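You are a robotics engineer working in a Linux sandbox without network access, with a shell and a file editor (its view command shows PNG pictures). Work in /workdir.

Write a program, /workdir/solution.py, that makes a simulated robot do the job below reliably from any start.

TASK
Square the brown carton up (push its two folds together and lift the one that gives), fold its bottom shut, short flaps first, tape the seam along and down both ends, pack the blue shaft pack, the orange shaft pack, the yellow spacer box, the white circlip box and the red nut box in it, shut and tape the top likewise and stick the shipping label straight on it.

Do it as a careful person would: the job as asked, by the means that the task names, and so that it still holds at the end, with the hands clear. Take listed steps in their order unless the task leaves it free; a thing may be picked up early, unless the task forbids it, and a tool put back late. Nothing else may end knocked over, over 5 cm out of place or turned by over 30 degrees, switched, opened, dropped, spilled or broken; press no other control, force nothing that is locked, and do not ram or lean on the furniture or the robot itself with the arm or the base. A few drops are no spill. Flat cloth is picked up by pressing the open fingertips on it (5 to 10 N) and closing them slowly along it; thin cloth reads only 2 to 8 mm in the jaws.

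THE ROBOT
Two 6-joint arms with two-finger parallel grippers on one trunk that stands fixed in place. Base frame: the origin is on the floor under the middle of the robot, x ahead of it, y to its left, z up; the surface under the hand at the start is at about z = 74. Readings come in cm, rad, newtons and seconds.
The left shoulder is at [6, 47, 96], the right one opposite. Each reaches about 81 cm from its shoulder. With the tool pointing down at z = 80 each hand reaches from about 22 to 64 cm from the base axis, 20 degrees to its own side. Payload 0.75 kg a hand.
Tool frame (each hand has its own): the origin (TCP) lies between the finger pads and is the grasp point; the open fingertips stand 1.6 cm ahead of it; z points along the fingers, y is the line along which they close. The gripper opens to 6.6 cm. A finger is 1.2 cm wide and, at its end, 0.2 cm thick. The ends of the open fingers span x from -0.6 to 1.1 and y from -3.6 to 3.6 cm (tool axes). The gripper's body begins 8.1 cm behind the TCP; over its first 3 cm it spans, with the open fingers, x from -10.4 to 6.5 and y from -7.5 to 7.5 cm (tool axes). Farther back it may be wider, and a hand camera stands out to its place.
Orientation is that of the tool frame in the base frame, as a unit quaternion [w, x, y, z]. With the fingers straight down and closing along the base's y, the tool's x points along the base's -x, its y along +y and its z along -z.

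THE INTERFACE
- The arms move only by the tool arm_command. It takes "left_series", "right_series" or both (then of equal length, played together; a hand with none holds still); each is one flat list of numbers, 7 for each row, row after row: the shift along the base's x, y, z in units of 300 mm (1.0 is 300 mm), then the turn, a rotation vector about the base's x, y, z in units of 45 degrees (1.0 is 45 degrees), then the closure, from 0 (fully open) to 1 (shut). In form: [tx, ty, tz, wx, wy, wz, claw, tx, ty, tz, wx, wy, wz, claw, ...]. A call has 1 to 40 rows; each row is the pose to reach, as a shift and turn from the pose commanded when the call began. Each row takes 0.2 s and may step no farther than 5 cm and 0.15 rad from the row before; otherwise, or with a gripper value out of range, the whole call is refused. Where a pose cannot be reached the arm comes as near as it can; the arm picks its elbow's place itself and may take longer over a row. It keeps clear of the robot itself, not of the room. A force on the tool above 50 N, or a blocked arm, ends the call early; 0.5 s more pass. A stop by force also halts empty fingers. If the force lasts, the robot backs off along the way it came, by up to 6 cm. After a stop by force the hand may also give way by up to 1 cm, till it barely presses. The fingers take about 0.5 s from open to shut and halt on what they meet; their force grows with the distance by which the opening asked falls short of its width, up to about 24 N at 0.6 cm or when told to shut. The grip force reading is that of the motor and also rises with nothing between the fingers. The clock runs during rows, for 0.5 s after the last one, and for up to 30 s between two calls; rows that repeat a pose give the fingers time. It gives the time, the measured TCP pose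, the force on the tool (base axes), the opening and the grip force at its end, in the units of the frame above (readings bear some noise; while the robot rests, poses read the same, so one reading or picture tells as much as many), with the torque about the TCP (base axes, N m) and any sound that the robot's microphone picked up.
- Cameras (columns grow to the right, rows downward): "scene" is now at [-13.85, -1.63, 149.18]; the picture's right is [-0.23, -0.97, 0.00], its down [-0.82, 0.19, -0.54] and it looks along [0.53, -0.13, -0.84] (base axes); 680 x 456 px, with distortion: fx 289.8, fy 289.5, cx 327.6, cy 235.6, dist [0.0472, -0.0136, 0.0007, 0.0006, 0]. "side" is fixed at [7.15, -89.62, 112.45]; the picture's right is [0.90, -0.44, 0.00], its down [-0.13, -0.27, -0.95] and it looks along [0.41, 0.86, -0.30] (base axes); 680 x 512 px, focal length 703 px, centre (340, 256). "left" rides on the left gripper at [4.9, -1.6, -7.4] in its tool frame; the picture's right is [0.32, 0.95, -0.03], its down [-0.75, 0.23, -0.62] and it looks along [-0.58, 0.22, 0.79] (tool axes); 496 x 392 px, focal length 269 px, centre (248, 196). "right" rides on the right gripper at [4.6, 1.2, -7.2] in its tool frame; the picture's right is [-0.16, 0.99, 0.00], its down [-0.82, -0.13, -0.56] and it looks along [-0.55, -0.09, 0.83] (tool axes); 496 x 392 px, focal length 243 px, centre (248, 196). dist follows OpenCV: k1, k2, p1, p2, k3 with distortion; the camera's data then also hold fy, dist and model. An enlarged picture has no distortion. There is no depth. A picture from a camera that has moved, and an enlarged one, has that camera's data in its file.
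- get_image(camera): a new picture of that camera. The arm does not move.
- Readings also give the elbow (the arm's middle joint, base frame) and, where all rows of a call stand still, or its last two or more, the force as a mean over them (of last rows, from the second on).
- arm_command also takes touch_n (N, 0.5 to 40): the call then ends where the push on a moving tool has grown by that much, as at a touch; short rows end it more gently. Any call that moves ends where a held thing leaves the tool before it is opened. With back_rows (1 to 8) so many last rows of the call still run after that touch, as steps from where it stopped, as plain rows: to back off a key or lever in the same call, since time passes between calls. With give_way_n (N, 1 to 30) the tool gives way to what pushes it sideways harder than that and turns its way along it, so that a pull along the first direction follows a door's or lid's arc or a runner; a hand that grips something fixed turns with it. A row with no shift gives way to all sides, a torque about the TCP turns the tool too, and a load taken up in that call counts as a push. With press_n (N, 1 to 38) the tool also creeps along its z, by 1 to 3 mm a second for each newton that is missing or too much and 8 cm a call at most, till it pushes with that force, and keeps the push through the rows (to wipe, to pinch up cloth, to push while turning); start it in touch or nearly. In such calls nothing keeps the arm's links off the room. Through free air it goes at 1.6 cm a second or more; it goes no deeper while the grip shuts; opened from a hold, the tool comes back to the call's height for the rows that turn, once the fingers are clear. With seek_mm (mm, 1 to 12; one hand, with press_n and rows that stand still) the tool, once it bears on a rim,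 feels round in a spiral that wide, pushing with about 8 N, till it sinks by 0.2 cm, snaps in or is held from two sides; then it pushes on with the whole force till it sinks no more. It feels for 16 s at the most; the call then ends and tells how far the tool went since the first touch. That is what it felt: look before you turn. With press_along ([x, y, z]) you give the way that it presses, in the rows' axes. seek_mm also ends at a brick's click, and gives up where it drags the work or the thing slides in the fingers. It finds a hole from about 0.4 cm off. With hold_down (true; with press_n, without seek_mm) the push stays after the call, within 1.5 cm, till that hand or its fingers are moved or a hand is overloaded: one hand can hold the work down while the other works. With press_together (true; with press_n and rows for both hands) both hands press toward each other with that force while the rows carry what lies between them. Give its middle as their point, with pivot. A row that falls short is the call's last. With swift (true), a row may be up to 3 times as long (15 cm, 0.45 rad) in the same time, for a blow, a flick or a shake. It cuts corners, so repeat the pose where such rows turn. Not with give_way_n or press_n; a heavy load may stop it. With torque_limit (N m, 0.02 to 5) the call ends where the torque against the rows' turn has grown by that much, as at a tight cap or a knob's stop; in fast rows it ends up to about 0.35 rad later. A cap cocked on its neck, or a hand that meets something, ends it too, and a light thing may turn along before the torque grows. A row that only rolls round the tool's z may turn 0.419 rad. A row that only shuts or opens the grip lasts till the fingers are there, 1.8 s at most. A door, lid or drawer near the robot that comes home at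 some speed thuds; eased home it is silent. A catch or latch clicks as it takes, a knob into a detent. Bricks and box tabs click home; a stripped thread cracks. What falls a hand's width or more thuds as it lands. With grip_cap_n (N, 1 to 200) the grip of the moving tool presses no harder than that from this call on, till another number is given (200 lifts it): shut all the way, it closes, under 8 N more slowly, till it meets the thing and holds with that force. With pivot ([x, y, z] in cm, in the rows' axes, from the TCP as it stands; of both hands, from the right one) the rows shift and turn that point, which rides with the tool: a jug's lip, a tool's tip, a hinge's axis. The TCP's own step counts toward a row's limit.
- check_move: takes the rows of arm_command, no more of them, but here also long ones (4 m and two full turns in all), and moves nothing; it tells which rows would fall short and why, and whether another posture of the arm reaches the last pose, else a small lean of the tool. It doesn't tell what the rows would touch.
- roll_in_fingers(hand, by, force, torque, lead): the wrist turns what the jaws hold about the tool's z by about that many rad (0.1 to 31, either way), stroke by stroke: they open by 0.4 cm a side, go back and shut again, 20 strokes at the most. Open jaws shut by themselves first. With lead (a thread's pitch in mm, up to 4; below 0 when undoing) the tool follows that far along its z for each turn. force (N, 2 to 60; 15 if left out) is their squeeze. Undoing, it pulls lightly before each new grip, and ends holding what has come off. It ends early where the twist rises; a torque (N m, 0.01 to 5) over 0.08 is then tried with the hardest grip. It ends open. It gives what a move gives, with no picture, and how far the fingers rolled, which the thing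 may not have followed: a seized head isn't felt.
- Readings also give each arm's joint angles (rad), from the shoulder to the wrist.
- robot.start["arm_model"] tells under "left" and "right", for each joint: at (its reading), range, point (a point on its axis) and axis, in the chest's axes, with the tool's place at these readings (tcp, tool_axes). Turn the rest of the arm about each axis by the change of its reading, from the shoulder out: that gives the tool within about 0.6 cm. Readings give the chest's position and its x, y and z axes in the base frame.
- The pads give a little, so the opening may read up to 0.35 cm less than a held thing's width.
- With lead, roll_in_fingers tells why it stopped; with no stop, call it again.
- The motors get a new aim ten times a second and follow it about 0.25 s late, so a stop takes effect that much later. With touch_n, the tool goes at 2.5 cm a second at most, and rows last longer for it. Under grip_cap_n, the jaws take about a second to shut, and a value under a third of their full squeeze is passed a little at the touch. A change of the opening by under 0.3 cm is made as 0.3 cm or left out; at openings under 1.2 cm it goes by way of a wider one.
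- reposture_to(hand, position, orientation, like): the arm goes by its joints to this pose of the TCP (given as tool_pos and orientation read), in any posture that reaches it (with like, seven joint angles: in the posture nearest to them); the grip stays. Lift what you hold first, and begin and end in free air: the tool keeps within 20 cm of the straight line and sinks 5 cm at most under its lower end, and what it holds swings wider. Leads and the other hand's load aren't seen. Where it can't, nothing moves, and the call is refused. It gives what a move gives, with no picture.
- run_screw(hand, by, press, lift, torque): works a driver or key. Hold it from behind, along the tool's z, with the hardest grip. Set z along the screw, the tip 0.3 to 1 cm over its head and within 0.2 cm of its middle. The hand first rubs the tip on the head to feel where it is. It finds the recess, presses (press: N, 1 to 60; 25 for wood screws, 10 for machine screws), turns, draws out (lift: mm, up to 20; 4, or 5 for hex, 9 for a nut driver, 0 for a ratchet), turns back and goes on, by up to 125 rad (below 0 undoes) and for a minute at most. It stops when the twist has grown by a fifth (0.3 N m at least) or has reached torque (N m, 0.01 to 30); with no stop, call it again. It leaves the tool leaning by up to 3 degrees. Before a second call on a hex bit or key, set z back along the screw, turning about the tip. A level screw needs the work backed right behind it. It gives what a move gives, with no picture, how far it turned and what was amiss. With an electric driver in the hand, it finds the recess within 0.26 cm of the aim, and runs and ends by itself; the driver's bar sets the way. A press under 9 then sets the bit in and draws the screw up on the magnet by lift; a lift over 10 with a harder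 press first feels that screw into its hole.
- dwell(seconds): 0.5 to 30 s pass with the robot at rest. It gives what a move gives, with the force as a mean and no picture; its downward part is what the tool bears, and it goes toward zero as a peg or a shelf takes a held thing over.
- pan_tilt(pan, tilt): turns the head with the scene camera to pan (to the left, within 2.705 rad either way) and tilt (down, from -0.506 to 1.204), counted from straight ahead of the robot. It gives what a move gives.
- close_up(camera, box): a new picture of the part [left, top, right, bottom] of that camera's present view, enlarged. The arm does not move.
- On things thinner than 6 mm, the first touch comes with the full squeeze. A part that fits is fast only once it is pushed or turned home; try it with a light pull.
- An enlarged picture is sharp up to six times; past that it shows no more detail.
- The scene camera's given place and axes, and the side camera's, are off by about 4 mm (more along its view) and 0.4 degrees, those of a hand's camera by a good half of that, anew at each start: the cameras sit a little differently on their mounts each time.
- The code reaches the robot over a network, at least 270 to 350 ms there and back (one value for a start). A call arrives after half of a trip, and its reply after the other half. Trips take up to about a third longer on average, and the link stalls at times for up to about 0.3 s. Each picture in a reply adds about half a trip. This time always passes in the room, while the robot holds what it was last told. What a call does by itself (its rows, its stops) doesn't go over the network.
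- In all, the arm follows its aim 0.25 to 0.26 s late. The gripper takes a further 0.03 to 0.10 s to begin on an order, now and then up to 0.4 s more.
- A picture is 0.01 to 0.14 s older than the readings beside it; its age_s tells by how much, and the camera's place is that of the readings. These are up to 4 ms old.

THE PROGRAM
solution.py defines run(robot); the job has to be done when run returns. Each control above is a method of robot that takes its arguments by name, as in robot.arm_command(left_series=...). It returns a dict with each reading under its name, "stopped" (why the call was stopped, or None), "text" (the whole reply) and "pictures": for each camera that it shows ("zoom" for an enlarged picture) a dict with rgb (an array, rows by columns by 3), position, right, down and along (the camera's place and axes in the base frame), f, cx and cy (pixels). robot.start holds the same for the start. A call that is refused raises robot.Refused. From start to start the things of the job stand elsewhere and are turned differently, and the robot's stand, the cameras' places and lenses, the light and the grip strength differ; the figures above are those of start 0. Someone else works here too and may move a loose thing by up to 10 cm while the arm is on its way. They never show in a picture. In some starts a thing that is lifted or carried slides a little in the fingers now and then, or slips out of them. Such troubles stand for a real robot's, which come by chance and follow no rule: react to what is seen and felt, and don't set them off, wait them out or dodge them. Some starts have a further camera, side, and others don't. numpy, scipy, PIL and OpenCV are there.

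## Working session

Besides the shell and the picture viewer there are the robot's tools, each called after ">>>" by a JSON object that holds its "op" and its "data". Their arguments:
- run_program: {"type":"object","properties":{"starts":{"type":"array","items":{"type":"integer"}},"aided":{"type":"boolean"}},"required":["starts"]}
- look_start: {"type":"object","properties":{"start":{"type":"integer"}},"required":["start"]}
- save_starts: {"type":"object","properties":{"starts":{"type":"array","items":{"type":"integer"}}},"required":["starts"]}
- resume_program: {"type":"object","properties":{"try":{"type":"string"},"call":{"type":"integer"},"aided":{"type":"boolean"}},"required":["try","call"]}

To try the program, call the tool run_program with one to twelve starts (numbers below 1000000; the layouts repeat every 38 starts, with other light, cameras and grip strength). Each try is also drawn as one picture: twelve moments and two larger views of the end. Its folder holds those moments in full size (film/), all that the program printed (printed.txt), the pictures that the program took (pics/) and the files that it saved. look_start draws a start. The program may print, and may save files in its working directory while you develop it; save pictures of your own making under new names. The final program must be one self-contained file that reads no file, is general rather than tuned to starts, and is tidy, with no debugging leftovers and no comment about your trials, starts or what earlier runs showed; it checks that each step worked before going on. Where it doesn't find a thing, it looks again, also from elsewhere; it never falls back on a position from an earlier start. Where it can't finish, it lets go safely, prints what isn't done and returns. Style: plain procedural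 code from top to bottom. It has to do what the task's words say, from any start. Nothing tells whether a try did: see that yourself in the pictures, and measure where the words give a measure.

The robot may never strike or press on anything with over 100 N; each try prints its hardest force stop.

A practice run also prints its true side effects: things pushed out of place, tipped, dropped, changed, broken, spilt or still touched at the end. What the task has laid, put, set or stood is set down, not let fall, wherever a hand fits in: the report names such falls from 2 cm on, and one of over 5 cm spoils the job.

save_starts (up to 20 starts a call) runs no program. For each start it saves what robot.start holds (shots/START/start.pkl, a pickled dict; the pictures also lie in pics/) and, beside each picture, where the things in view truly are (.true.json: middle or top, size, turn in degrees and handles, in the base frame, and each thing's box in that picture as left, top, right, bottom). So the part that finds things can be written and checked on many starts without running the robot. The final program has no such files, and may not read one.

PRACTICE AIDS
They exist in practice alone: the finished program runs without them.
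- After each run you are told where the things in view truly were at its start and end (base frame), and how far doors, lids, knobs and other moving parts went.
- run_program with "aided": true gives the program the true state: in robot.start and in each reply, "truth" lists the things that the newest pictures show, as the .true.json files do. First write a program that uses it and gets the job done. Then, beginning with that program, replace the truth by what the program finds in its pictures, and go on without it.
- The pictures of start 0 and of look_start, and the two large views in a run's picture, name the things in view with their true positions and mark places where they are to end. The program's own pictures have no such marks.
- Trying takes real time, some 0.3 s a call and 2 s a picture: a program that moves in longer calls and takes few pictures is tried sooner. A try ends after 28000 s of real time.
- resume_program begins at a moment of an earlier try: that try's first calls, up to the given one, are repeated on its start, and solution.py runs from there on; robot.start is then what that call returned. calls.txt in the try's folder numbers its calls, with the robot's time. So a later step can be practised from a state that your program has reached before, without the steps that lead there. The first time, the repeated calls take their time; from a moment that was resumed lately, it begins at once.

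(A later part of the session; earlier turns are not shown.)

View /workdir/v/m0.png

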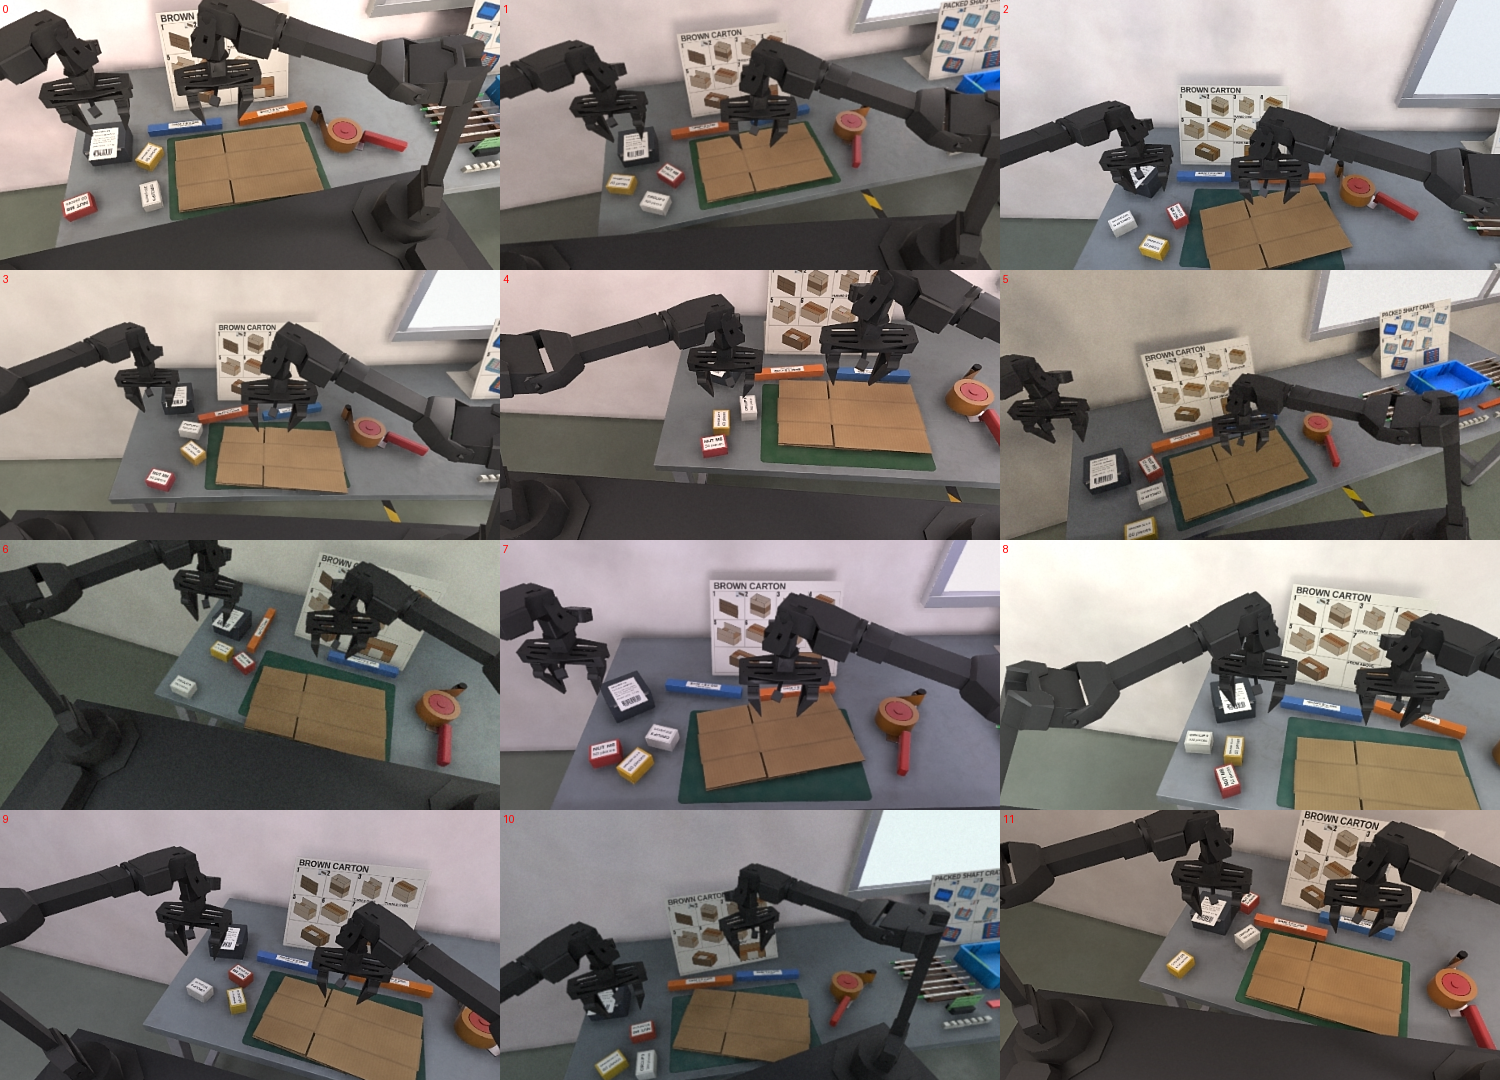

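View /workdir/v/m1.png

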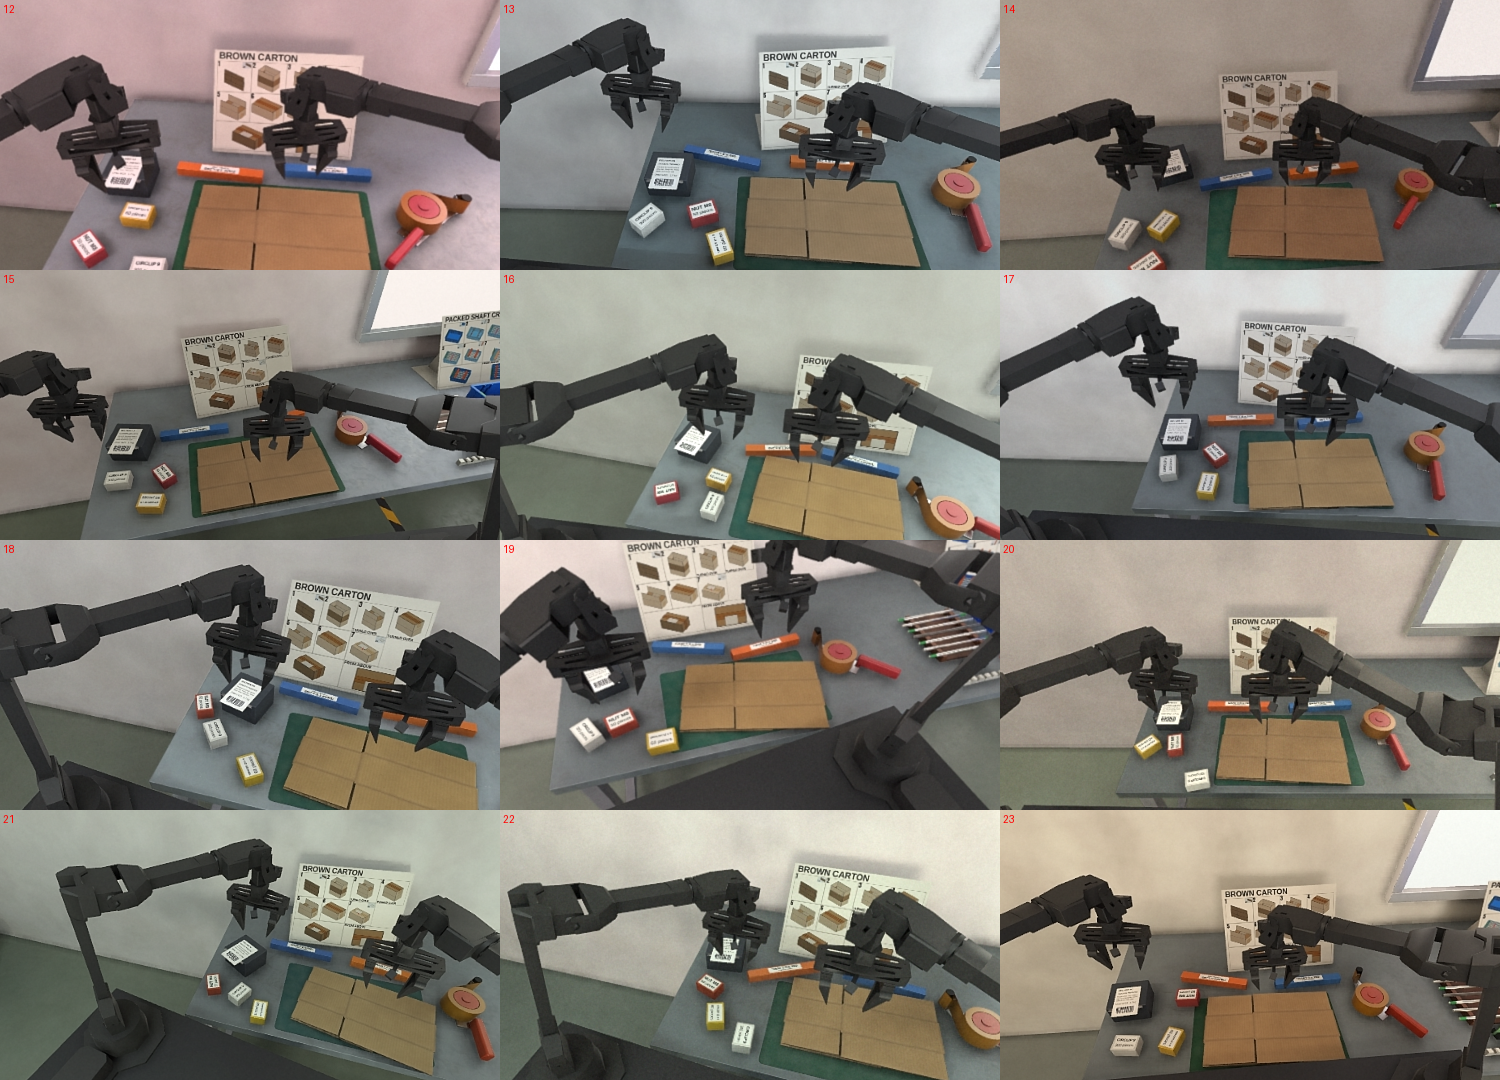

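View /workdir/v/m2.png

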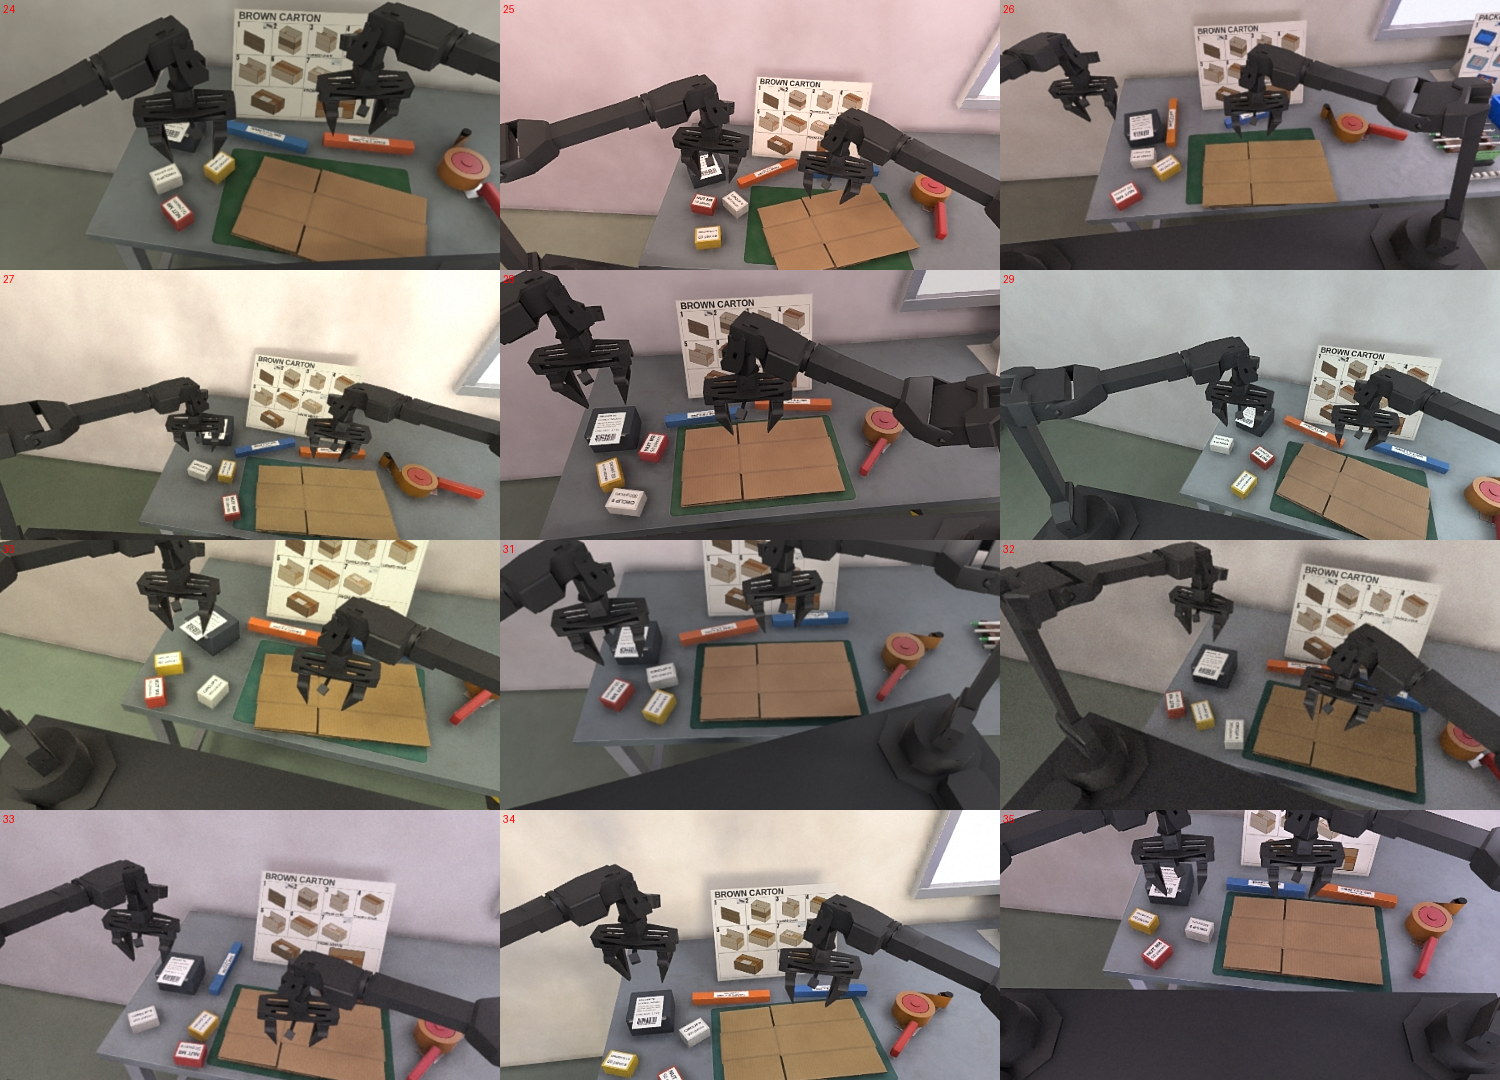

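```bash
cd /workdir; python3 -c "
import mujoco; print(mujoco.__version__)"; python3 -c "
import json,glob
for s in range(38):
    T={}
    for f in glob.glob(f'shots/{s}/pics/*.true.json'):
        for t in json.load(open(f))['things']: T[t['name']]=t
    if s==0:
        for k,v in T.items(): print(v)
    def g(n):
        t=T.get(n)
        return '-' if t is None else f\"{t.get('centre',t.get('top'))} {t['size']} {t['yaw']}\"
    print(s,g('brown carton'),'|',g('brown carton inside'),'|',g('shipping label'), sorted(set(T)-N) if s else '')
    if s==0:N=set(T)
"
```

```text
3.10.0
{'name': 'brown carton', 'centre': [36.7, -8.2, 74.2], 'size': [27.0, 10.1, 0.4], 'yaw': -94.0, 'tilt': 0, 'foot_top_z': [74.0, 74.4], 'box': [147, 25, 161, 107]}
{'name': 'blue shaft pack', 'centre': [55.3, -0.3, 75.2], 'size': [24.6, 3.0, 2.8], 'yaw': -95.0, 'tilt': 0, 'foot_top_z': [73.8, 76.6], 'box': [112, 172, 186, 212]}
{'name': 'brown carton inside', 'top': [32.2, -7.9, 82.4], 'size': [25.8, 14.8], 'yaw': -94.0}
{'name': 'orange shaft pack', 'centre': [54.6, -30.7, 75.2], 'size': [24.6, 3.0, 2.8], 'yaw': -88.0, 'tilt': 0, 'foot_top_z': [73.8, 76.6]}
{'name': 'yellow spacer box', 'centre': [45.1, 12.3, 75.6], 'size': [7.5, 5.1, 3.5], 'yaw': -37.0, 'tilt': 0, 'foot_top_z': [73.8, 77.3], 'box': [162, 109, 227, 173]}
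{'name': 'white circlip box', 'centre': [31.0, 12.9, 75.6], 'size': [7.5, 5.1, 3.5], 'yaw': -176.0, 'tilt': 0, 'foot_top_z': [73.8, 77.3], 'box': [196, 0, 252, 75]}
{'name': 'red nut box', 'centre': [32.3, 32.5, 75.6], 'size': [7.5, 5.1, 3.5], 'yaw': 102.0, 'tilt': 0, 'foot_top_z': [73.8, 77.3], 'box': [331, 67, 408, 117]}
{'name': 'shipping label', 'centre': [48.8, 24.0, 81.3], 'size': [7.6, 11.4, 0.0], 'yaw': -94.0, 'tilt': 0, 'foot_top_z': [81.3, 81.4], 'box': [231, 160, 311, 236]}
{'name': 'brown carton left bottom flap', 'centre': [28.3, -2.1, 74.9], 'handles': [[24.9, -4.4, 75.0]], 'moves': 'turns', 'axis': [-0.07, -1.0, 0.03], 'pivot': [32.4, -2.4, 74.9], 'now': 0.0, 'shut_open': [90.0, 0.0], 'box': [81, 0, 160, 30]}
{'name': 'brown carton front bottom flap', 'centre': [27.6, -7.5, 74.2], 'handles': [[24.7, -2.9, 74.2]], 'moves': 'turns', 'axis': [0.07, 1.0, 0.0], 'pivot': [31.6, -7.8, 74.2], 'now': 0.0, 'shut_open': [90.0, 0.0]}
{'name': 'brown carton left wall', 'centre': [37.1, -2.7, 74.9], 'moves': 'turns', 'axis': [-1.0, 0.07, 0.0], 'pivot': [36.5, -10.7, 75.0], 'now': 2.0, 'shut_open': [90.0, 0.0], 'box': [0, 0, 159, 107]}
{'name': 'label feeder', 'centre': [51.3, 23.8, 77.6], 'size': [12.0, 11.8, 7.5], 'yaw': -94.0, 'tilt': 0, 'foot_top_z': [73.8, 81.3], 'box': [212, 152, 313, 249]}
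{'name': 'brown carton back bottom flap', 'centre': [26.4, -23.5, 75.2], 'handles': [[22.8, -27.6, 75.2]], 'moves': 'turns', 'axis': [-0.07, -1.0, 0.0], 'pivot': [30.4, -23.8, 75.2], 'now': 0.0, 'shut_open': [90.0, 0.0]}
{'name': 'brown carton back wall', 'centre': [35.5, -24.2, 75.2], 'moves': 'turns', 'axis': [-1.0, 0.07, 0.0], 'pivot': [34.5, -37.6, 75.0], 'now': 178.0, 'shut_open': [90.0, 0.0], 'box': [0, 10, 10, 67]}
{'name': 'brown carton left top flap', 'centre': [45.8, -3.4, 74.9], 'handles': [[49.0, -3.6, 74.9]], 'moves': 'turns', 'axis': [0.07, 1.0, -0.03], 'pivot': [41.7, -3.1, 74.9], 'now': 0.0, 'shut_open': [90.0, 0.0], 'box': [10, 64, 142, 157]}
{'name': 'brown carton front top flap', 'centre': [45.8, -8.9, 74.2], 'handles': [[49.0, -9.1, 74.2]], 'moves': 'turns', 'axis': [-0.07, -1.0, 0.0], 'pivot': [41.7, -8.6, 74.2], 'now': 0.0, 'shut_open': [90.0, 0.0], 'box': [7, 66, 139, 158]}
0 [36.7, -8.2, 74.2] [27.0, 10.1, 0.4] -94.0 | [32.2, -7.9, 82.4] [25.8, 14.8] -94.0 | [48.8, 24.0, 81.3] [7.6, 11.4, 0.0] -94.0 
1 [45.8, -4.9, 74.0] [27.0, 10.1, 0.4] -81.0 | [41.4, -5.6, 82.2] [25.8, 14.8] -81.0 | [50.2, 29.2, 81.2] [7.6, 11.4, 0.0] -81.0 ['brown carton right bottom flap']
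2 [39.2, -3.6, 73.5] [27.0, 10.1, 0.4] -78.0 | [34.9, -4.5, 81.7] [25.8, 14.8] -78.0 | [60.5, 33.8, 80.7] [7.6, 11.4, 0.0] -114.0 []
3 [44.3, -4.4, 75.3] [27.0, 10.1, 0.4] -93.0 | [39.9, -4.1, 83.4] [25.8, 14.8] -93.0 | [67.1, 27.7, 82.4] [7.6, 11.4, 0.0] -81.0 ['brown carton right bottom flap']
4 [48.6, -19.8, 75.4] [27.0, 10.1, 0.4] -90.0 | [44.1, -19.8, 83.5] [25.8, 14.8] -90.0 | [61.3, 13.5, 82.5] [7.6, 11.4, 0.0] -108.0 ['brown carton right bottom flap']
5 - | [39.2, 0.7, 81.6] [25.8, 14.8] -77.0 | [45.3, 36.1, 80.5] [7.6, 11.4, 0.0] -77.0 ['brown carton right bottom flap', 'brown carton right wall']
6 [35.9, -2.7, 74.3] [27.0, 10.1, 0.4] -94.0 | [31.5, -2.4, 82.5] [25.8, 14.8] -94.0 | [64.1, 26.7, 81.4] [7.6, 11.4, 0.0] -105.0 ['brown carton back top flap']
7 [42.6, -2.1, 75.2] [27.0, 10.1, 0.4] -80.0 | [38.2, -2.8, 83.4] [25.8, 14.8] -80.0 | [55.6, 32.4, 82.4] [7.6, 11.4, 0.0] -58.0 ['brown carton right bottom flap', 'brown carton right wall']
8 [38.7, -18.4, 74.7] [27.0, 10.1, 0.4] -90.0 | [34.2, -18.4, 82.8] [25.8, 14.8] -90.0 | [58.5, 13.9, 81.8] [7.6, 11.4, 0.0] -70.0 ['brown carton back top flap']
9 [44.7, 4.1, 74.8] [27.0, 10.1, 0.4] -97.0 | [40.3, 4.7, 83.0] [25.8, 14.8] -97.0 | [64.6, 38.2, 81.9] [7.6, 11.4, 0.0] -81.0 ['brown carton back top flap', 'brown carton right bottom flap', 'brown carton right wall']
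10 [42.1, -16.6, 74.5] [27.0, 10.1, 0.4] -120.0 | [38.3, -14.4, 82.7] [25.8, 14.8] -120.0 | [59.4, 18.9, 81.7] [7.6, 11.4, 0.0] -102.0 ['brown carton back top flap']
11 [38.9, -7.7, 74.3] [27.0, 10.1, 0.4] -100.0 | [34.5, -6.9, 82.5] [25.8, 14.8] -100.0 | [54.2, 23.1, 81.5] [7.6, 11.4, 0.0] -100.0 ['brown carton back top flap']
12 [41.9, -8.7, 74.7] [27.0, 10.1, 0.4] -103.0 | [37.5, -7.7, 82.9] [25.8, 14.8] -103.0 | [58.9, 21.2, 81.9] [7.6, 11.4, 0.0] -103.0 ['brown carton back top flap']
13 [41.9, -8.0, 73.9] [27.0, 10.1, 0.4] -89.0 | [37.4, -8.1, 82.1] [25.8, 14.8] -89.0 | [47.7, 28.5, 81.1] [7.6, 11.4, 0.0] -88.0 ['brown carton right bottom flap']
14 [45.3, -5.0, 73.4] [27.0, 10.1, 0.4] -94.0 | [40.8, -4.7, 81.6] [25.8, 14.8] -94.0 | [63.6, 29.4, 80.5] [7.6, 11.4, 0.0] -68.0 ['brown carton back top flap', 'brown carton right bottom flap']
15 [46.7, -3.0, 75.3] [27.0, 10.1, 0.4] -86.0 | [42.3, -3.4, 83.5] [25.8, 14.8] -86.0 | [58.6, 33.3, 82.4] [7.6, 11.4, 0.0] -98.0 ['brown carton right bottom flap', 'brown carton right wall']
16 [39.2, -8.8, 74.1] [27.0, 10.1, 0.4] -98.0 | [34.8, -8.2, 82.2] [25.8, 14.8] -98.0 | [51.4, 27.3, 81.2] [7.6, 11.4, 0.0] -106.0 []
17 [39.9, -7.1, 75.2] [27.0, 10.1, 0.4] -85.0 | [35.4, -7.5, 83.4] [25.8, 14.8] -85.0 | [49.2, 30.8, 82.4] [7.6, 11.4, 0.0] -85.0 []
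18 [45.3, -2.2, 75.3] [27.0, 10.1, 0.4] -93.0 | [40.9, -1.9, 83.5] [25.8, 14.8] -93.0 | [54.0, 30.7, 82.4] [7.6, 11.4, 0.0] -102.0 ['brown carton right bottom flap', 'brown carton right wall']
19 [44.0, -22.2, 75.2] [27.0, 10.1, 0.4] -111.0 | [39.8, -20.6, 83.3] [25.8, 14.8] -111.0 | [59.4, 11.2, 82.3] [7.6, 11.4, 0.0] -79.0 ['brown carton back top flap']
20 [44.3, -0.7, 74.1] [27.0, 10.1, 0.4] -92.0 | [39.8, -0.5, 82.2] [25.8, 14.8] -92.0 | [54.1, 31.2, 81.2] [7.6, 11.4, 0.0] -89.0 []
21 [48.3, -5.8, 73.6] [27.0, 10.1, 0.4] -93.0 | [43.9, -5.6, 81.8] [25.8, 14.8] -93.0 | [50.6, 33.3, 80.8] [7.6, 11.4, 0.0] -114.0 ['brown carton back top flap']
22 [47.5, -6.9, 75.3] [27.0, 10.1, 0.4] -87.0 | [43.1, -7.2, 83.5] [25.8, 14.8] -87.0 | [58.1, 30.3, 82.5] [7.6, 11.4, 0.0] -80.0 []
23 [35.7, -3.5, 74.0] [27.0, 10.1, 0.4] -93.0 | [31.3, -3.3, 82.2] [25.8, 14.8] -93.0 | [44.4, 34.0, 81.1] [7.6, 11.4, 0.0] -86.0 ['brown carton back top flap', 'brown carton right wall']
24 [36.4, -19.2, 74.4] [27.0, 10.1, 0.4] -114.0 | [32.3, -17.4, 82.5] [25.8, 14.8] -114.0 | [60.3, 12.0, 81.5] [7.6, 11.4, 0.0] -109.0 ['brown carton back top flap']
25 [41.4, -7.2, 75.1] [27.0, 10.1, 0.4] -65.0 | [37.4, -9.1, 83.3] [25.8, 14.8] -65.0 | [58.1, 30.2, 82.3] [7.6, 11.4, 0.0] -57.0 ['brown carton back top flap']
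26 - | [35.0, -7.1, 82.9] [25.8, 14.8] -94.0 | [58.0, 26.8, 81.9] [7.6, 11.4, 0.0] -82.0 ['brown carton back top flap']
27 [37.6, -14.5, 73.9] [27.0, 10.1, 0.4] -91.0 | [33.1, -14.4, 82.1] [25.8, 14.8] -91.0 | [63.0, 15.8, 81.1] [7.6, 11.4, 0.0] -91.0 ['brown carton back top flap']
28 [41.9, 2.9, 74.5] [27.0, 10.1, 0.4] -89.0 | [37.5, 2.8, 82.6] [25.8, 14.8] -89.0 | [50.9, 36.1, 81.6] [7.6, 11.4, 0.0] -89.0 ['brown carton back top flap']
29 [41.4, -12.5, 73.9] [27.0, 10.1, 0.4] -107.0 | [37.1, -11.2, 82.1] [25.8, 14.8] -107.0 | [60.4, 18.5, 81.1] [7.6, 11.4, 0.0] -109.0 ['brown carton back top flap']
30 [45.8, 2.0, 74.4] [27.0, 10.1, 0.4] -83.0 | [41.4, 1.4, 82.6] [25.8, 14.8] -83.0 | [57.6, 35.2, 81.5] [7.6, 11.4, 0.0] -121.0 []
31 [41.9, -16.1, 74.1] [27.0, 10.1, 0.4] -104.0 | [37.6, -15.0, 82.2] [25.8, 14.8] -104.0 | [59.5, 13.5, 81.2] [7.6, 11.4, 0.0] -104.0 ['brown carton back top flap']
32 [42.4, 6.1, 73.9] [27.0, 10.1, 0.4] -84.0 | [38.0, 5.6, 82.1] [25.8, 14.8] -84.0 | [48.4, 40.0, 81.1] [7.6, 11.4, 0.0] -84.0 ['brown carton right bottom flap', 'brown carton right wall']
33 [46.1, 3.7, 74.1] [27.0, 10.1, 0.4] -95.0 | [41.7, 4.1, 82.3] [25.8, 14.8] -95.0 | [58.5, 35.8, 81.3] [7.6, 11.4, 0.0] -95.0 ['brown carton back top flap']
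34 [42.0, -2.5, 74.9] [27.0, 10.1, 0.4] -80.0 | [37.7, -3.3, 83.1] [25.8, 14.8] -80.0 | [45.7, 31.7, 82.1] [7.6, 11.4, 0.0] -80.0 ['brown carton right bottom flap', 'brown carton right wall']
35 [40.4, -11.9, 73.9] [27.0, 10.1, 0.4] -97.0 | [36.0, -11.4, 82.0] [25.8, 14.8] -97.0 | [54.0, 19.7, 81.0] [7.6, 11.4, 0.0] -97.0 ['brown carton right bottom flap']
36 [45.5, -17.2, 74.3] [27.0, 10.1, 0.4] -94.0 | [41.1, -16.9, 82.5] [25.8, 14.8] -94.0 | [57.4, 15.1, 81.5] [7.6, 11.4, 0.0] -94.0 ['brown carton back top flap']
37 [46.4, -18.2, 73.5] [27.0, 10.1, 0.4] -108.0 | [42.1, -16.9, 81.6] [25.8, 14.8] -108.0 | [65.3, 13.4, 80.6] [7.6, 11.4, 0.0] -141.0 ['brown carton right bottom flap']
```

```bash
cd /workdir; cat > solution.py <<'EOF'
import numpy as np, json, time
from PIL import Image
def run(robot):
    t=time.time()
    def rows(d,n):
        return [v for i in range(1,n+1) for v in [d[0]*i/n/30,d[1]*i/n/30,d[2]*i/n/30,0,0,0,0]]
    r=robot.arm_command(left_series=rows([0,35,0],12),right_series=rows([5,-45,0],12))
    print(r['text'],list(r['pictures']),time.time()-t)
    r=robot.pan_tilt(pan=-0.1,tilt=0.9)
    print(r['text'],list(r['pictures']),time.time()-t)
    r=robot.get_image(camera='scene')
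    print(r['text'],list(r['pictures']),time.time()-t)
    print(json.dumps(r.get('truth')))
    for cam,box in [('scene',[270,80,430,200]),('scene',[420,200,560,300]),('scene',[190,180,290,260]),('side',[420,100,680,400]),('side',[380,370,600,512]),('side',[220,190,350,280]),('side',[130,280,330,480])]:
        r=robot.close_up(camera=cam,box=box)
        print({k:(v if k!='rgb' else v.shape) for k,v in r['pictures']['zoom'].items()},time.time()-t)
    r=robot.get_image(camera='right')
    print(r['text'])
    print([a for a in dir(robot) if not a.startswith('_')])
EOF
```

```text
(no output)
```

>>> {"op": "run_program", "data": {"starts": [0], "aided": true}}

```text
start 0: the program ran to its end; ended at 9 s after 11 calls; force stops 0; side effects: none; picture: runs/003_start0/film.png
truly, at the start (base frame, cm): brown carton middle [36.7, -8.2, 74.2], turned -94.0 degrees; blue shaft pack middle [55.3, -0.3, 75.2], turned -95.0 degrees; brown carton inside top [32.2, -7.9, 82.4], turned -94.0 degrees; orange shaft pack middle [54.6, -30.7, 75.2], turned -88.0 degrees; yellow spacer box middle [45.1, 12.3, 75.6], turned -37.0 degrees; white circlip box middle [31.0, 12.9, 75.6], turned -176.0 degrees; red nut box middle [32.3, 32.5, 75.6], turned 102.0 degrees; shipping label middle [48.8, 24.0, 81.3], turned -94.0 degrees; brown carton left bottom flap middle [28.3, -2.1, 74.9], turned to 0.0 degrees (shut 90.0, open 0.0); brown carton front bottom flap middle [27.6, -7.5, 74.2], turned to 0.0 degrees (shut 90.0, open 0.0); brown carton left wall middle [37.1, -2.7, 74.9], turned to 2.0 degrees (shut 90.0, open 0.0); label feeder middle [51.3, 23.8, 77.6], turned -94.0 degrees; brown carton back bottom flap middle [26.4, -23.5, 75.2], turned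 to 0.0 degrees (shut 90.0, open 0.0); brown carton back wall middle [35.5, -24.2, 75.2], turned to 178.0 degrees (shut 90.0, open 0.0); brown carton left top flap middle [45.8, -3.4, 74.9], turned to 0.0 degrees (shut 90.0, open 0.0); brown carton front top flap middle [45.8, -8.9, 74.2], turned to 0.0 degrees (shut 90.0, open 0.0)
truly, at the end (base frame, cm): brown carton middle [36.7, -8.2, 74.2], turned -94.0 degrees; blue shaft pack middle [55.3, -0.3, 75.2], turned -95.0 degrees; brown carton inside top [32.2, -7.9, 82.4], turned -94.0 degrees; orange shaft pack middle [54.6, -30.7, 75.2], turned -88.0 degrees; yellow spacer box middle [45.1, 12.3, 75.6], turned -37.0 degrees; white circlip box middle [31.0, 12.9, 75.6], turned -176.0 degrees; red nut box middle [32.3, 32.5, 75.6], turned 102.0 degrees; shipping label middle [48.8, 24.0, 81.3], turned -94.0 degrees; red tape gun middle [37.2, -52.8, 76.7], turned 53.0 degrees; brown carton right wall middle [35.1, -29.7, 74.5], turned to 2.0 degrees (shut 90.0, open 0.0); brown carton right bottom flap middle [26.4, -29.0, 74.5], turned to -0.0 degrees (shut 90.0, open 0.0); brown carton right top flap middle [43.8, -30.3, 74.5], turned to -0.0 degrees (shut 90.0, open 0.0); label feeder middle [51.3, 23.8, 77.6], turned -94.0 degrees; brown carton back wall middle [35.5, -24.2, 75.2], turned to 178.0 degrees (shut 90.0, open 0.0); brown carton back bottom flap middle [26.4, -23.5, 75.2], turned to 0.0 degrees (shut 90.0, open 0.0); brown carton back top flap middle [44.6, -24.8, 75.2], turned to 0.0 degrees (shut 90.0, open 0.0)
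truly, parts that move: brown carton left bottom flap turns from 90 (shut) to 0 (open) degrees: 0 at the start, 0 to 0 on the way, 0 at the end; brown carton front bottom flap turns from 90 (shut) to 0 (open) degrees: 0 at the start, 0 to 0 on the way, 0 at the end; brown carton left wall turns from 90 (shut) to 0 (open) degrees: 2 at the start, 2 to 2 on the way, 2 at the end; brown carton back bottom flap turns from 90 (shut) to 0 (open) degrees: 0 at the start, 0 to 0 on the way, 0 at the end; brown carton back wall turns from 90 (shut) to 0 (open) degrees: 178 at the start, 178 to 178 on the way, 178 at the end; brown carton left top flap turns from 90 (shut) to 0 (open) degrees: 0 at the start, 0 to 0 on the way, 0 at the end; brown carton front top flap turns from 90 (shut) to 0 (open) degrees: 0 at the start, 0 to 0 on the way, 0 at the end; brown carton right wall turns from 90 (shut) to 0 (open) degrees: 2 at the start, 2 to 2 on the way, 2 at the end
: "turns", "axis": [-1.0, 0.07, 0.0], "pivot": [34.5, -37.6, 75.0], "now": 178.0, "shut_open": [90.0, 0.0]}, {"name": "brown carton back bottom flap", "centre": [26.4, -23.5, 75.2], "handles": [[22.8, -27.6, 75.2]], "moves": "turns", "axis": [-0.07, -1.0, 0.0], "pivot": [30.4, -23.8, 75.2], "now": 0.0, "shut_open": [90.0, 0.0]}, {"name": "brown carton back top flap", "centre": [44.6, -24.8, 75.2], "handles": [[47.8, -25.1, 75.2]], "moves": "turns", "axis": [0.07, 1.0, 0.0], "pivot": [40.5, -24.5, 75.2], "now": 0.0, "shut_open": [90.0, 0.0]}]
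{'position': array([-13.11,  -0.76, 149.89]), 'right': array([-0.1003, -0.995 ,  0.    ]), 'down': array([-0.7805,  0.0786, -0.6202]), 'along': array([ 0.6171, -0.0622, -0.7844]), 'f': 1113.1, 'cx': 255.0, 'cy': 591.5, 'age_s': 0.033, 'rgb': (455, 680, 3)} 3.743382453918457
{'position': array([-13.11,  -0.76, 149.89]), 'right': array([-0.1003, -0.995 ,  0.    ]), 'down': array([-0.7805,  0.0786, -0.6202]), 'along': array([ 0.6171, -0.0622, -0.7844]), 'f': 1327.4, 'cx': -389.3, 'cy': 162.3, 'age_s': 0.036, 'rgb': (455, 680, 3)} 4.363567352294922
{'position': array([-13.11,  -0.76, 149.89]), 'right': array([-0.1003, -0.995 ,  0.    ]), 'down': array([-0.7805,  0.0786, -0.6202]), 'along': array([ 0.6171, -0.0622, -0.7844]), 'f': 1650.4, 'cx': 835.1, 'cy': 316.3, 'age_s': 0.042, 'rgb': (455, 680, 3)} 4.952431917190552
{'position': array([  7.15, -89.62, 112.45]), 'right': array([ 0.9004, -0.4351,  0.    ]), 'down': array([-0.1314, -0.2719, -0.9533]), 'along': array([ 0.4148,  0.8583, -0.302 ]), 'f': 1200.4, 'cx': 99.7, 'cy': 266.2, 'age_s': 0.04, 'rgb': (512, 680, 3)} 5.562351942062378
{'position': array([  7.15, -89.62, 112.45]), 'right': array([ 0.9004, -0.4351,  0.    ]), 'down': array([-0.1314, -0.2719, -0.9533]), 'along': array([ 0.4148,  0.8583, -0.302 ]), 'f': 2174.0, 'cx': -123.6, 'cy': -279.3, 'age_s': 0.03, 'rgb': (512, 680, 3)} 6.179466009140015
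{'position': array([  7.15, -89.62, 112.45]), 'right': array([ 0.9004, -0.4351,  0.    ]), 'down': array([-0.1314, -0.2719, -0.9533]), 'along': array([ 0.4148,  0.8583, -0.302 ]), 'f': 3679.1, 'cx': 627.7, 'cy': 365.8, 'age_s': 0.042, 'rgb': (512, 680, 3)} 6.756947994232178
{'position': array([  7.15, -89.62, 112.45]), 'right': array([ 0.9004, -0.4351,  0.    ]), 'down': array([-0.1314, -0.2719, -0.9533]), 'along': array([ 0.4148,  0.8583, -0.302 ]), 'f': 1800.6, 'cx': 621.6, 'cy': -61.4, 'age_s': 0.025, 'rgb': (512, 680, 3)} 7.332298040390015
taken
['Refused', 'start']
```

```bash
cd /workdir; ls -R runs/003_start0; cat runs/003_start0/calls.txt | cut -c1-200; head -c 2500 runs/003_start0/printed.txt; grep -o '{"name": "red tape gun[^}]*}' runs/003_start0/printed.txt
```

```text
runs/003_start0:
calls.txt
film
film.png
pics
printed.txt
solution.py

runs/003_start0/film:
00_0s.png
01_0s.png
02_0s.png
03_5s.png
04_5s.png
05_5s.png
06_5s.png
07_5s.png
08_5s.png
09_9s.png
10_9s.png
11_9s.png

runs/003_start0/pics:
000_left.json
000_left.png
000_right.json
000_right.png
000_scene.json
000_scene.png
000_side.json
000_side.png
003_scene.json
003_scene.png
004_zoom.json
004_zoom.png
005_zoom.json
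005_zoom.png
006_zoom.json
006_zoom.png
007_zoom.json
007_zoom.png
008_zoom.json
008_zoom.png
009_zoom.json
009_zoom.png
010_zoom.json
010_zoom.png
011_right.json
011_right.png
1 3.1 s arm_command
2 4.5 s pan_tilt
3 4.8 s get_image
4 5.3 s close_up
5 5.8 s close_up
6 6.2 s close_up
7 6.7 s close_up
8 7.2 s close_up
9 7.7 s close_up
10 8.1 s close_up
11 8.6 s get_image
clock: 3.1
left_tool_pos: [32.5, 49.34, 104.55]
left_orientation: [-0.008, 0.001, 1.0, -0.002]
left_wrist_force: [5.3, -0.2, -0.3]
left_wrist_torque: [0.06, -0.22, 0.03]
left_width: 6.6
left_finger_force: 0.1
left_joint angles: [-0.091, -0.295, 0.0, 1.929, 0.002, 1.522, -0.093]
left_elbow: [2.99, 46.69, 126.39]
right_tool_pos: [32.44, -53.15, 107.17]
right_orientation: [-0.004, 0.0, 1.0, 0.003]
right_wrist_force: [-6.5, 1.3, -5.0]
right_wrist_torque: [0.0, 0.08, 0.01]
right_width: 6.6
right_finger_force: 0.1
right_joint angles: [-0.232, -0.283, 0.0, 1.831, 0.003, 1.604, -0.234]
right_elbow: [3.4, -46.4, 126.51]
left joints allow a turn about the tool's z of: [2.967, -3.142]
right joints allow a turn about the tool's z of: [3.142, -2.793]
chest position: [0.01, 0.0, 95.99]
chest axes: [[1.0, 0.0, 0.0], [0.0, 1.0, 0.0], [0.0, 0.0, 1.0]]
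head pan, tilt: [-0.234, 0.998] [] 1.6644926071166992
clock: 4.5
left_tool_pos: [32.52, 49.44, 104.55]
left_orientation: [-0.008, 0.0, 1.0, -0.002]
left_wrist_force: [6.2, -0.6, 0.1]
left_wrist_torque: [0.05, -0.23, 0.05]
left_width: 6.6
left_finger_force: 0.0
left_joint angles: [-0.094, -0.295, 0.0, 1.929, 0.003, 1.522, -0.094]
left_elbow: [2.99, 46.69, 126.39]
right_tool_pos: [32.44, -53.36, 107.2]
right_orientation: [-0.004, 0.0, 1.0, 0.003]
right_wrist_force: [-5.5, 1.7, -3.7]
right_wrist_torque: [-0.06, 0.04, 0.01]
right_width: 6.6
right_finger_force: 0.0
right_joint angles: [-0.239, -0.281, 0.0, 1.829, 0.003, 1.604, -0.239]
right_elbow: [3.5, -46.4, 126.49]
chest position: [0.01, 0.0, 95.99]
chest axes: [[1.0, 0.0, 0.0], [0.0, 1.0, 0.0], [0.0, 0.0, 1.0]]
head pan, tilt: [-0.101, 0.902] [] 2.3454792499542236
taken ['scene'] 3.0869150161743164
[{"name": "brown carton", "centre": [36.7, -8.2, 74.2], "size": [27.0, 10.1, 0.4], "yaw": -94.0, "tilt": 0, "foot_top_z": [74.0, 74.4]}, {"name": "blue shaft pack", "centre": [55.3, -0.3, 75.2], "size": [24.6, 3.0, 2.8], "yaw": -95.0, "tilt": 0, "foot_top_z": [73.8, 76.6]}, {"name": "brown carton inside", "top": [32.2, -7.9, 82.4], "size": [25.8, 14.8], "yaw": -94.0}, {"name": "orange shaft pack", "centre": [54.6, -30.7, 75.2], "size": [24.6, 3.0, 2.8], "yaw": -88.0, "tilt": 0, "foot_top_z": [73.8, 76.6]}, {"name": "yellow spacer box", "centre": [45.1, 12.3, 75.6], "size": [7.5, 5.1, 3.5], "yaw": -37.0, "tilt": 0, "foot_top_z": [73.8, 77.3]}, {"name": "white circlip box", "centre": [31.0, 12.9, 75.6], "size": [7.5, 5.1, 3.5], "yaw": -176.0, "tilt": 0, "foot_top_z": [73.8, 77.3]}, {"{"name": "red tape gun", "centre": [37.2, -52.8, 76.7], "size": [30.7, 12.5, 5.8], "yaw": 53.0, "tilt": 0, "foot_top_z": [73.8, 79.6], "handles": [[33.0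, -61.4, 76.7]]}
```

View /workdir/runs/003_start0/film.png

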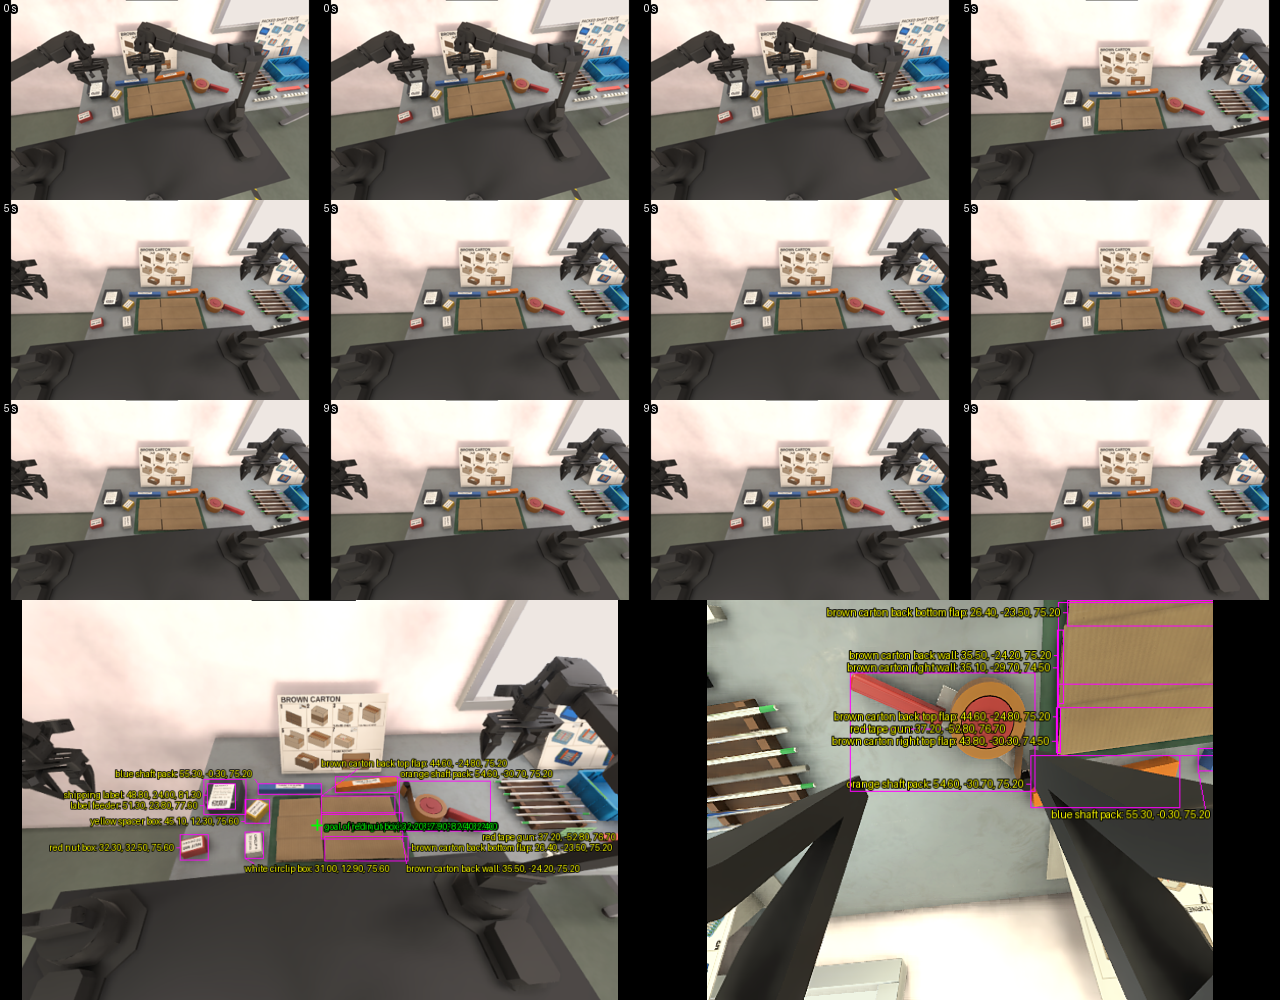

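```bash
cd /workdir; cat > tools/mont.py <<'EOF'
import sys
from PIL import Image,ImageDraw
# usage: mont.py out cols scale files...
out,cols,sc=sys.argv[1],int(sys.argv[2]),float(sys.argv[3])
ims=[]
for f in sys.argv[4:]:
    im=Image.open(f).convert('RGB')
    if sc!=1: im=im.resize((int(im.width*sc),int(im.height*sc)),Image.LANCZOS)
    ImageDraw.Draw(im).text((3,3),f.split('/')[-1] if len(set(x.split('/')[-1] for x in sys.argv[4:]))==len(sys.argv[4:]) else f[5:],fill=(255,0,0))
    ims.append(im)
w=max(i.width for i in ims);h=max(i.height for i in ims)
W=Image.new('RGB',(w*min(cols,len(ims)),h*((len(ims)+cols-1)//cols)))
for i,im in enumerate(ims): W.paste(im,((i%cols)*w,(i//cols)*h))
W.save(out)
EOF
python3 tools/mont.py v/a.png 2 1 runs/003_start0/pics/00{4,5,7,8,6,9}_zoom.png
```

```text
(no output)
```

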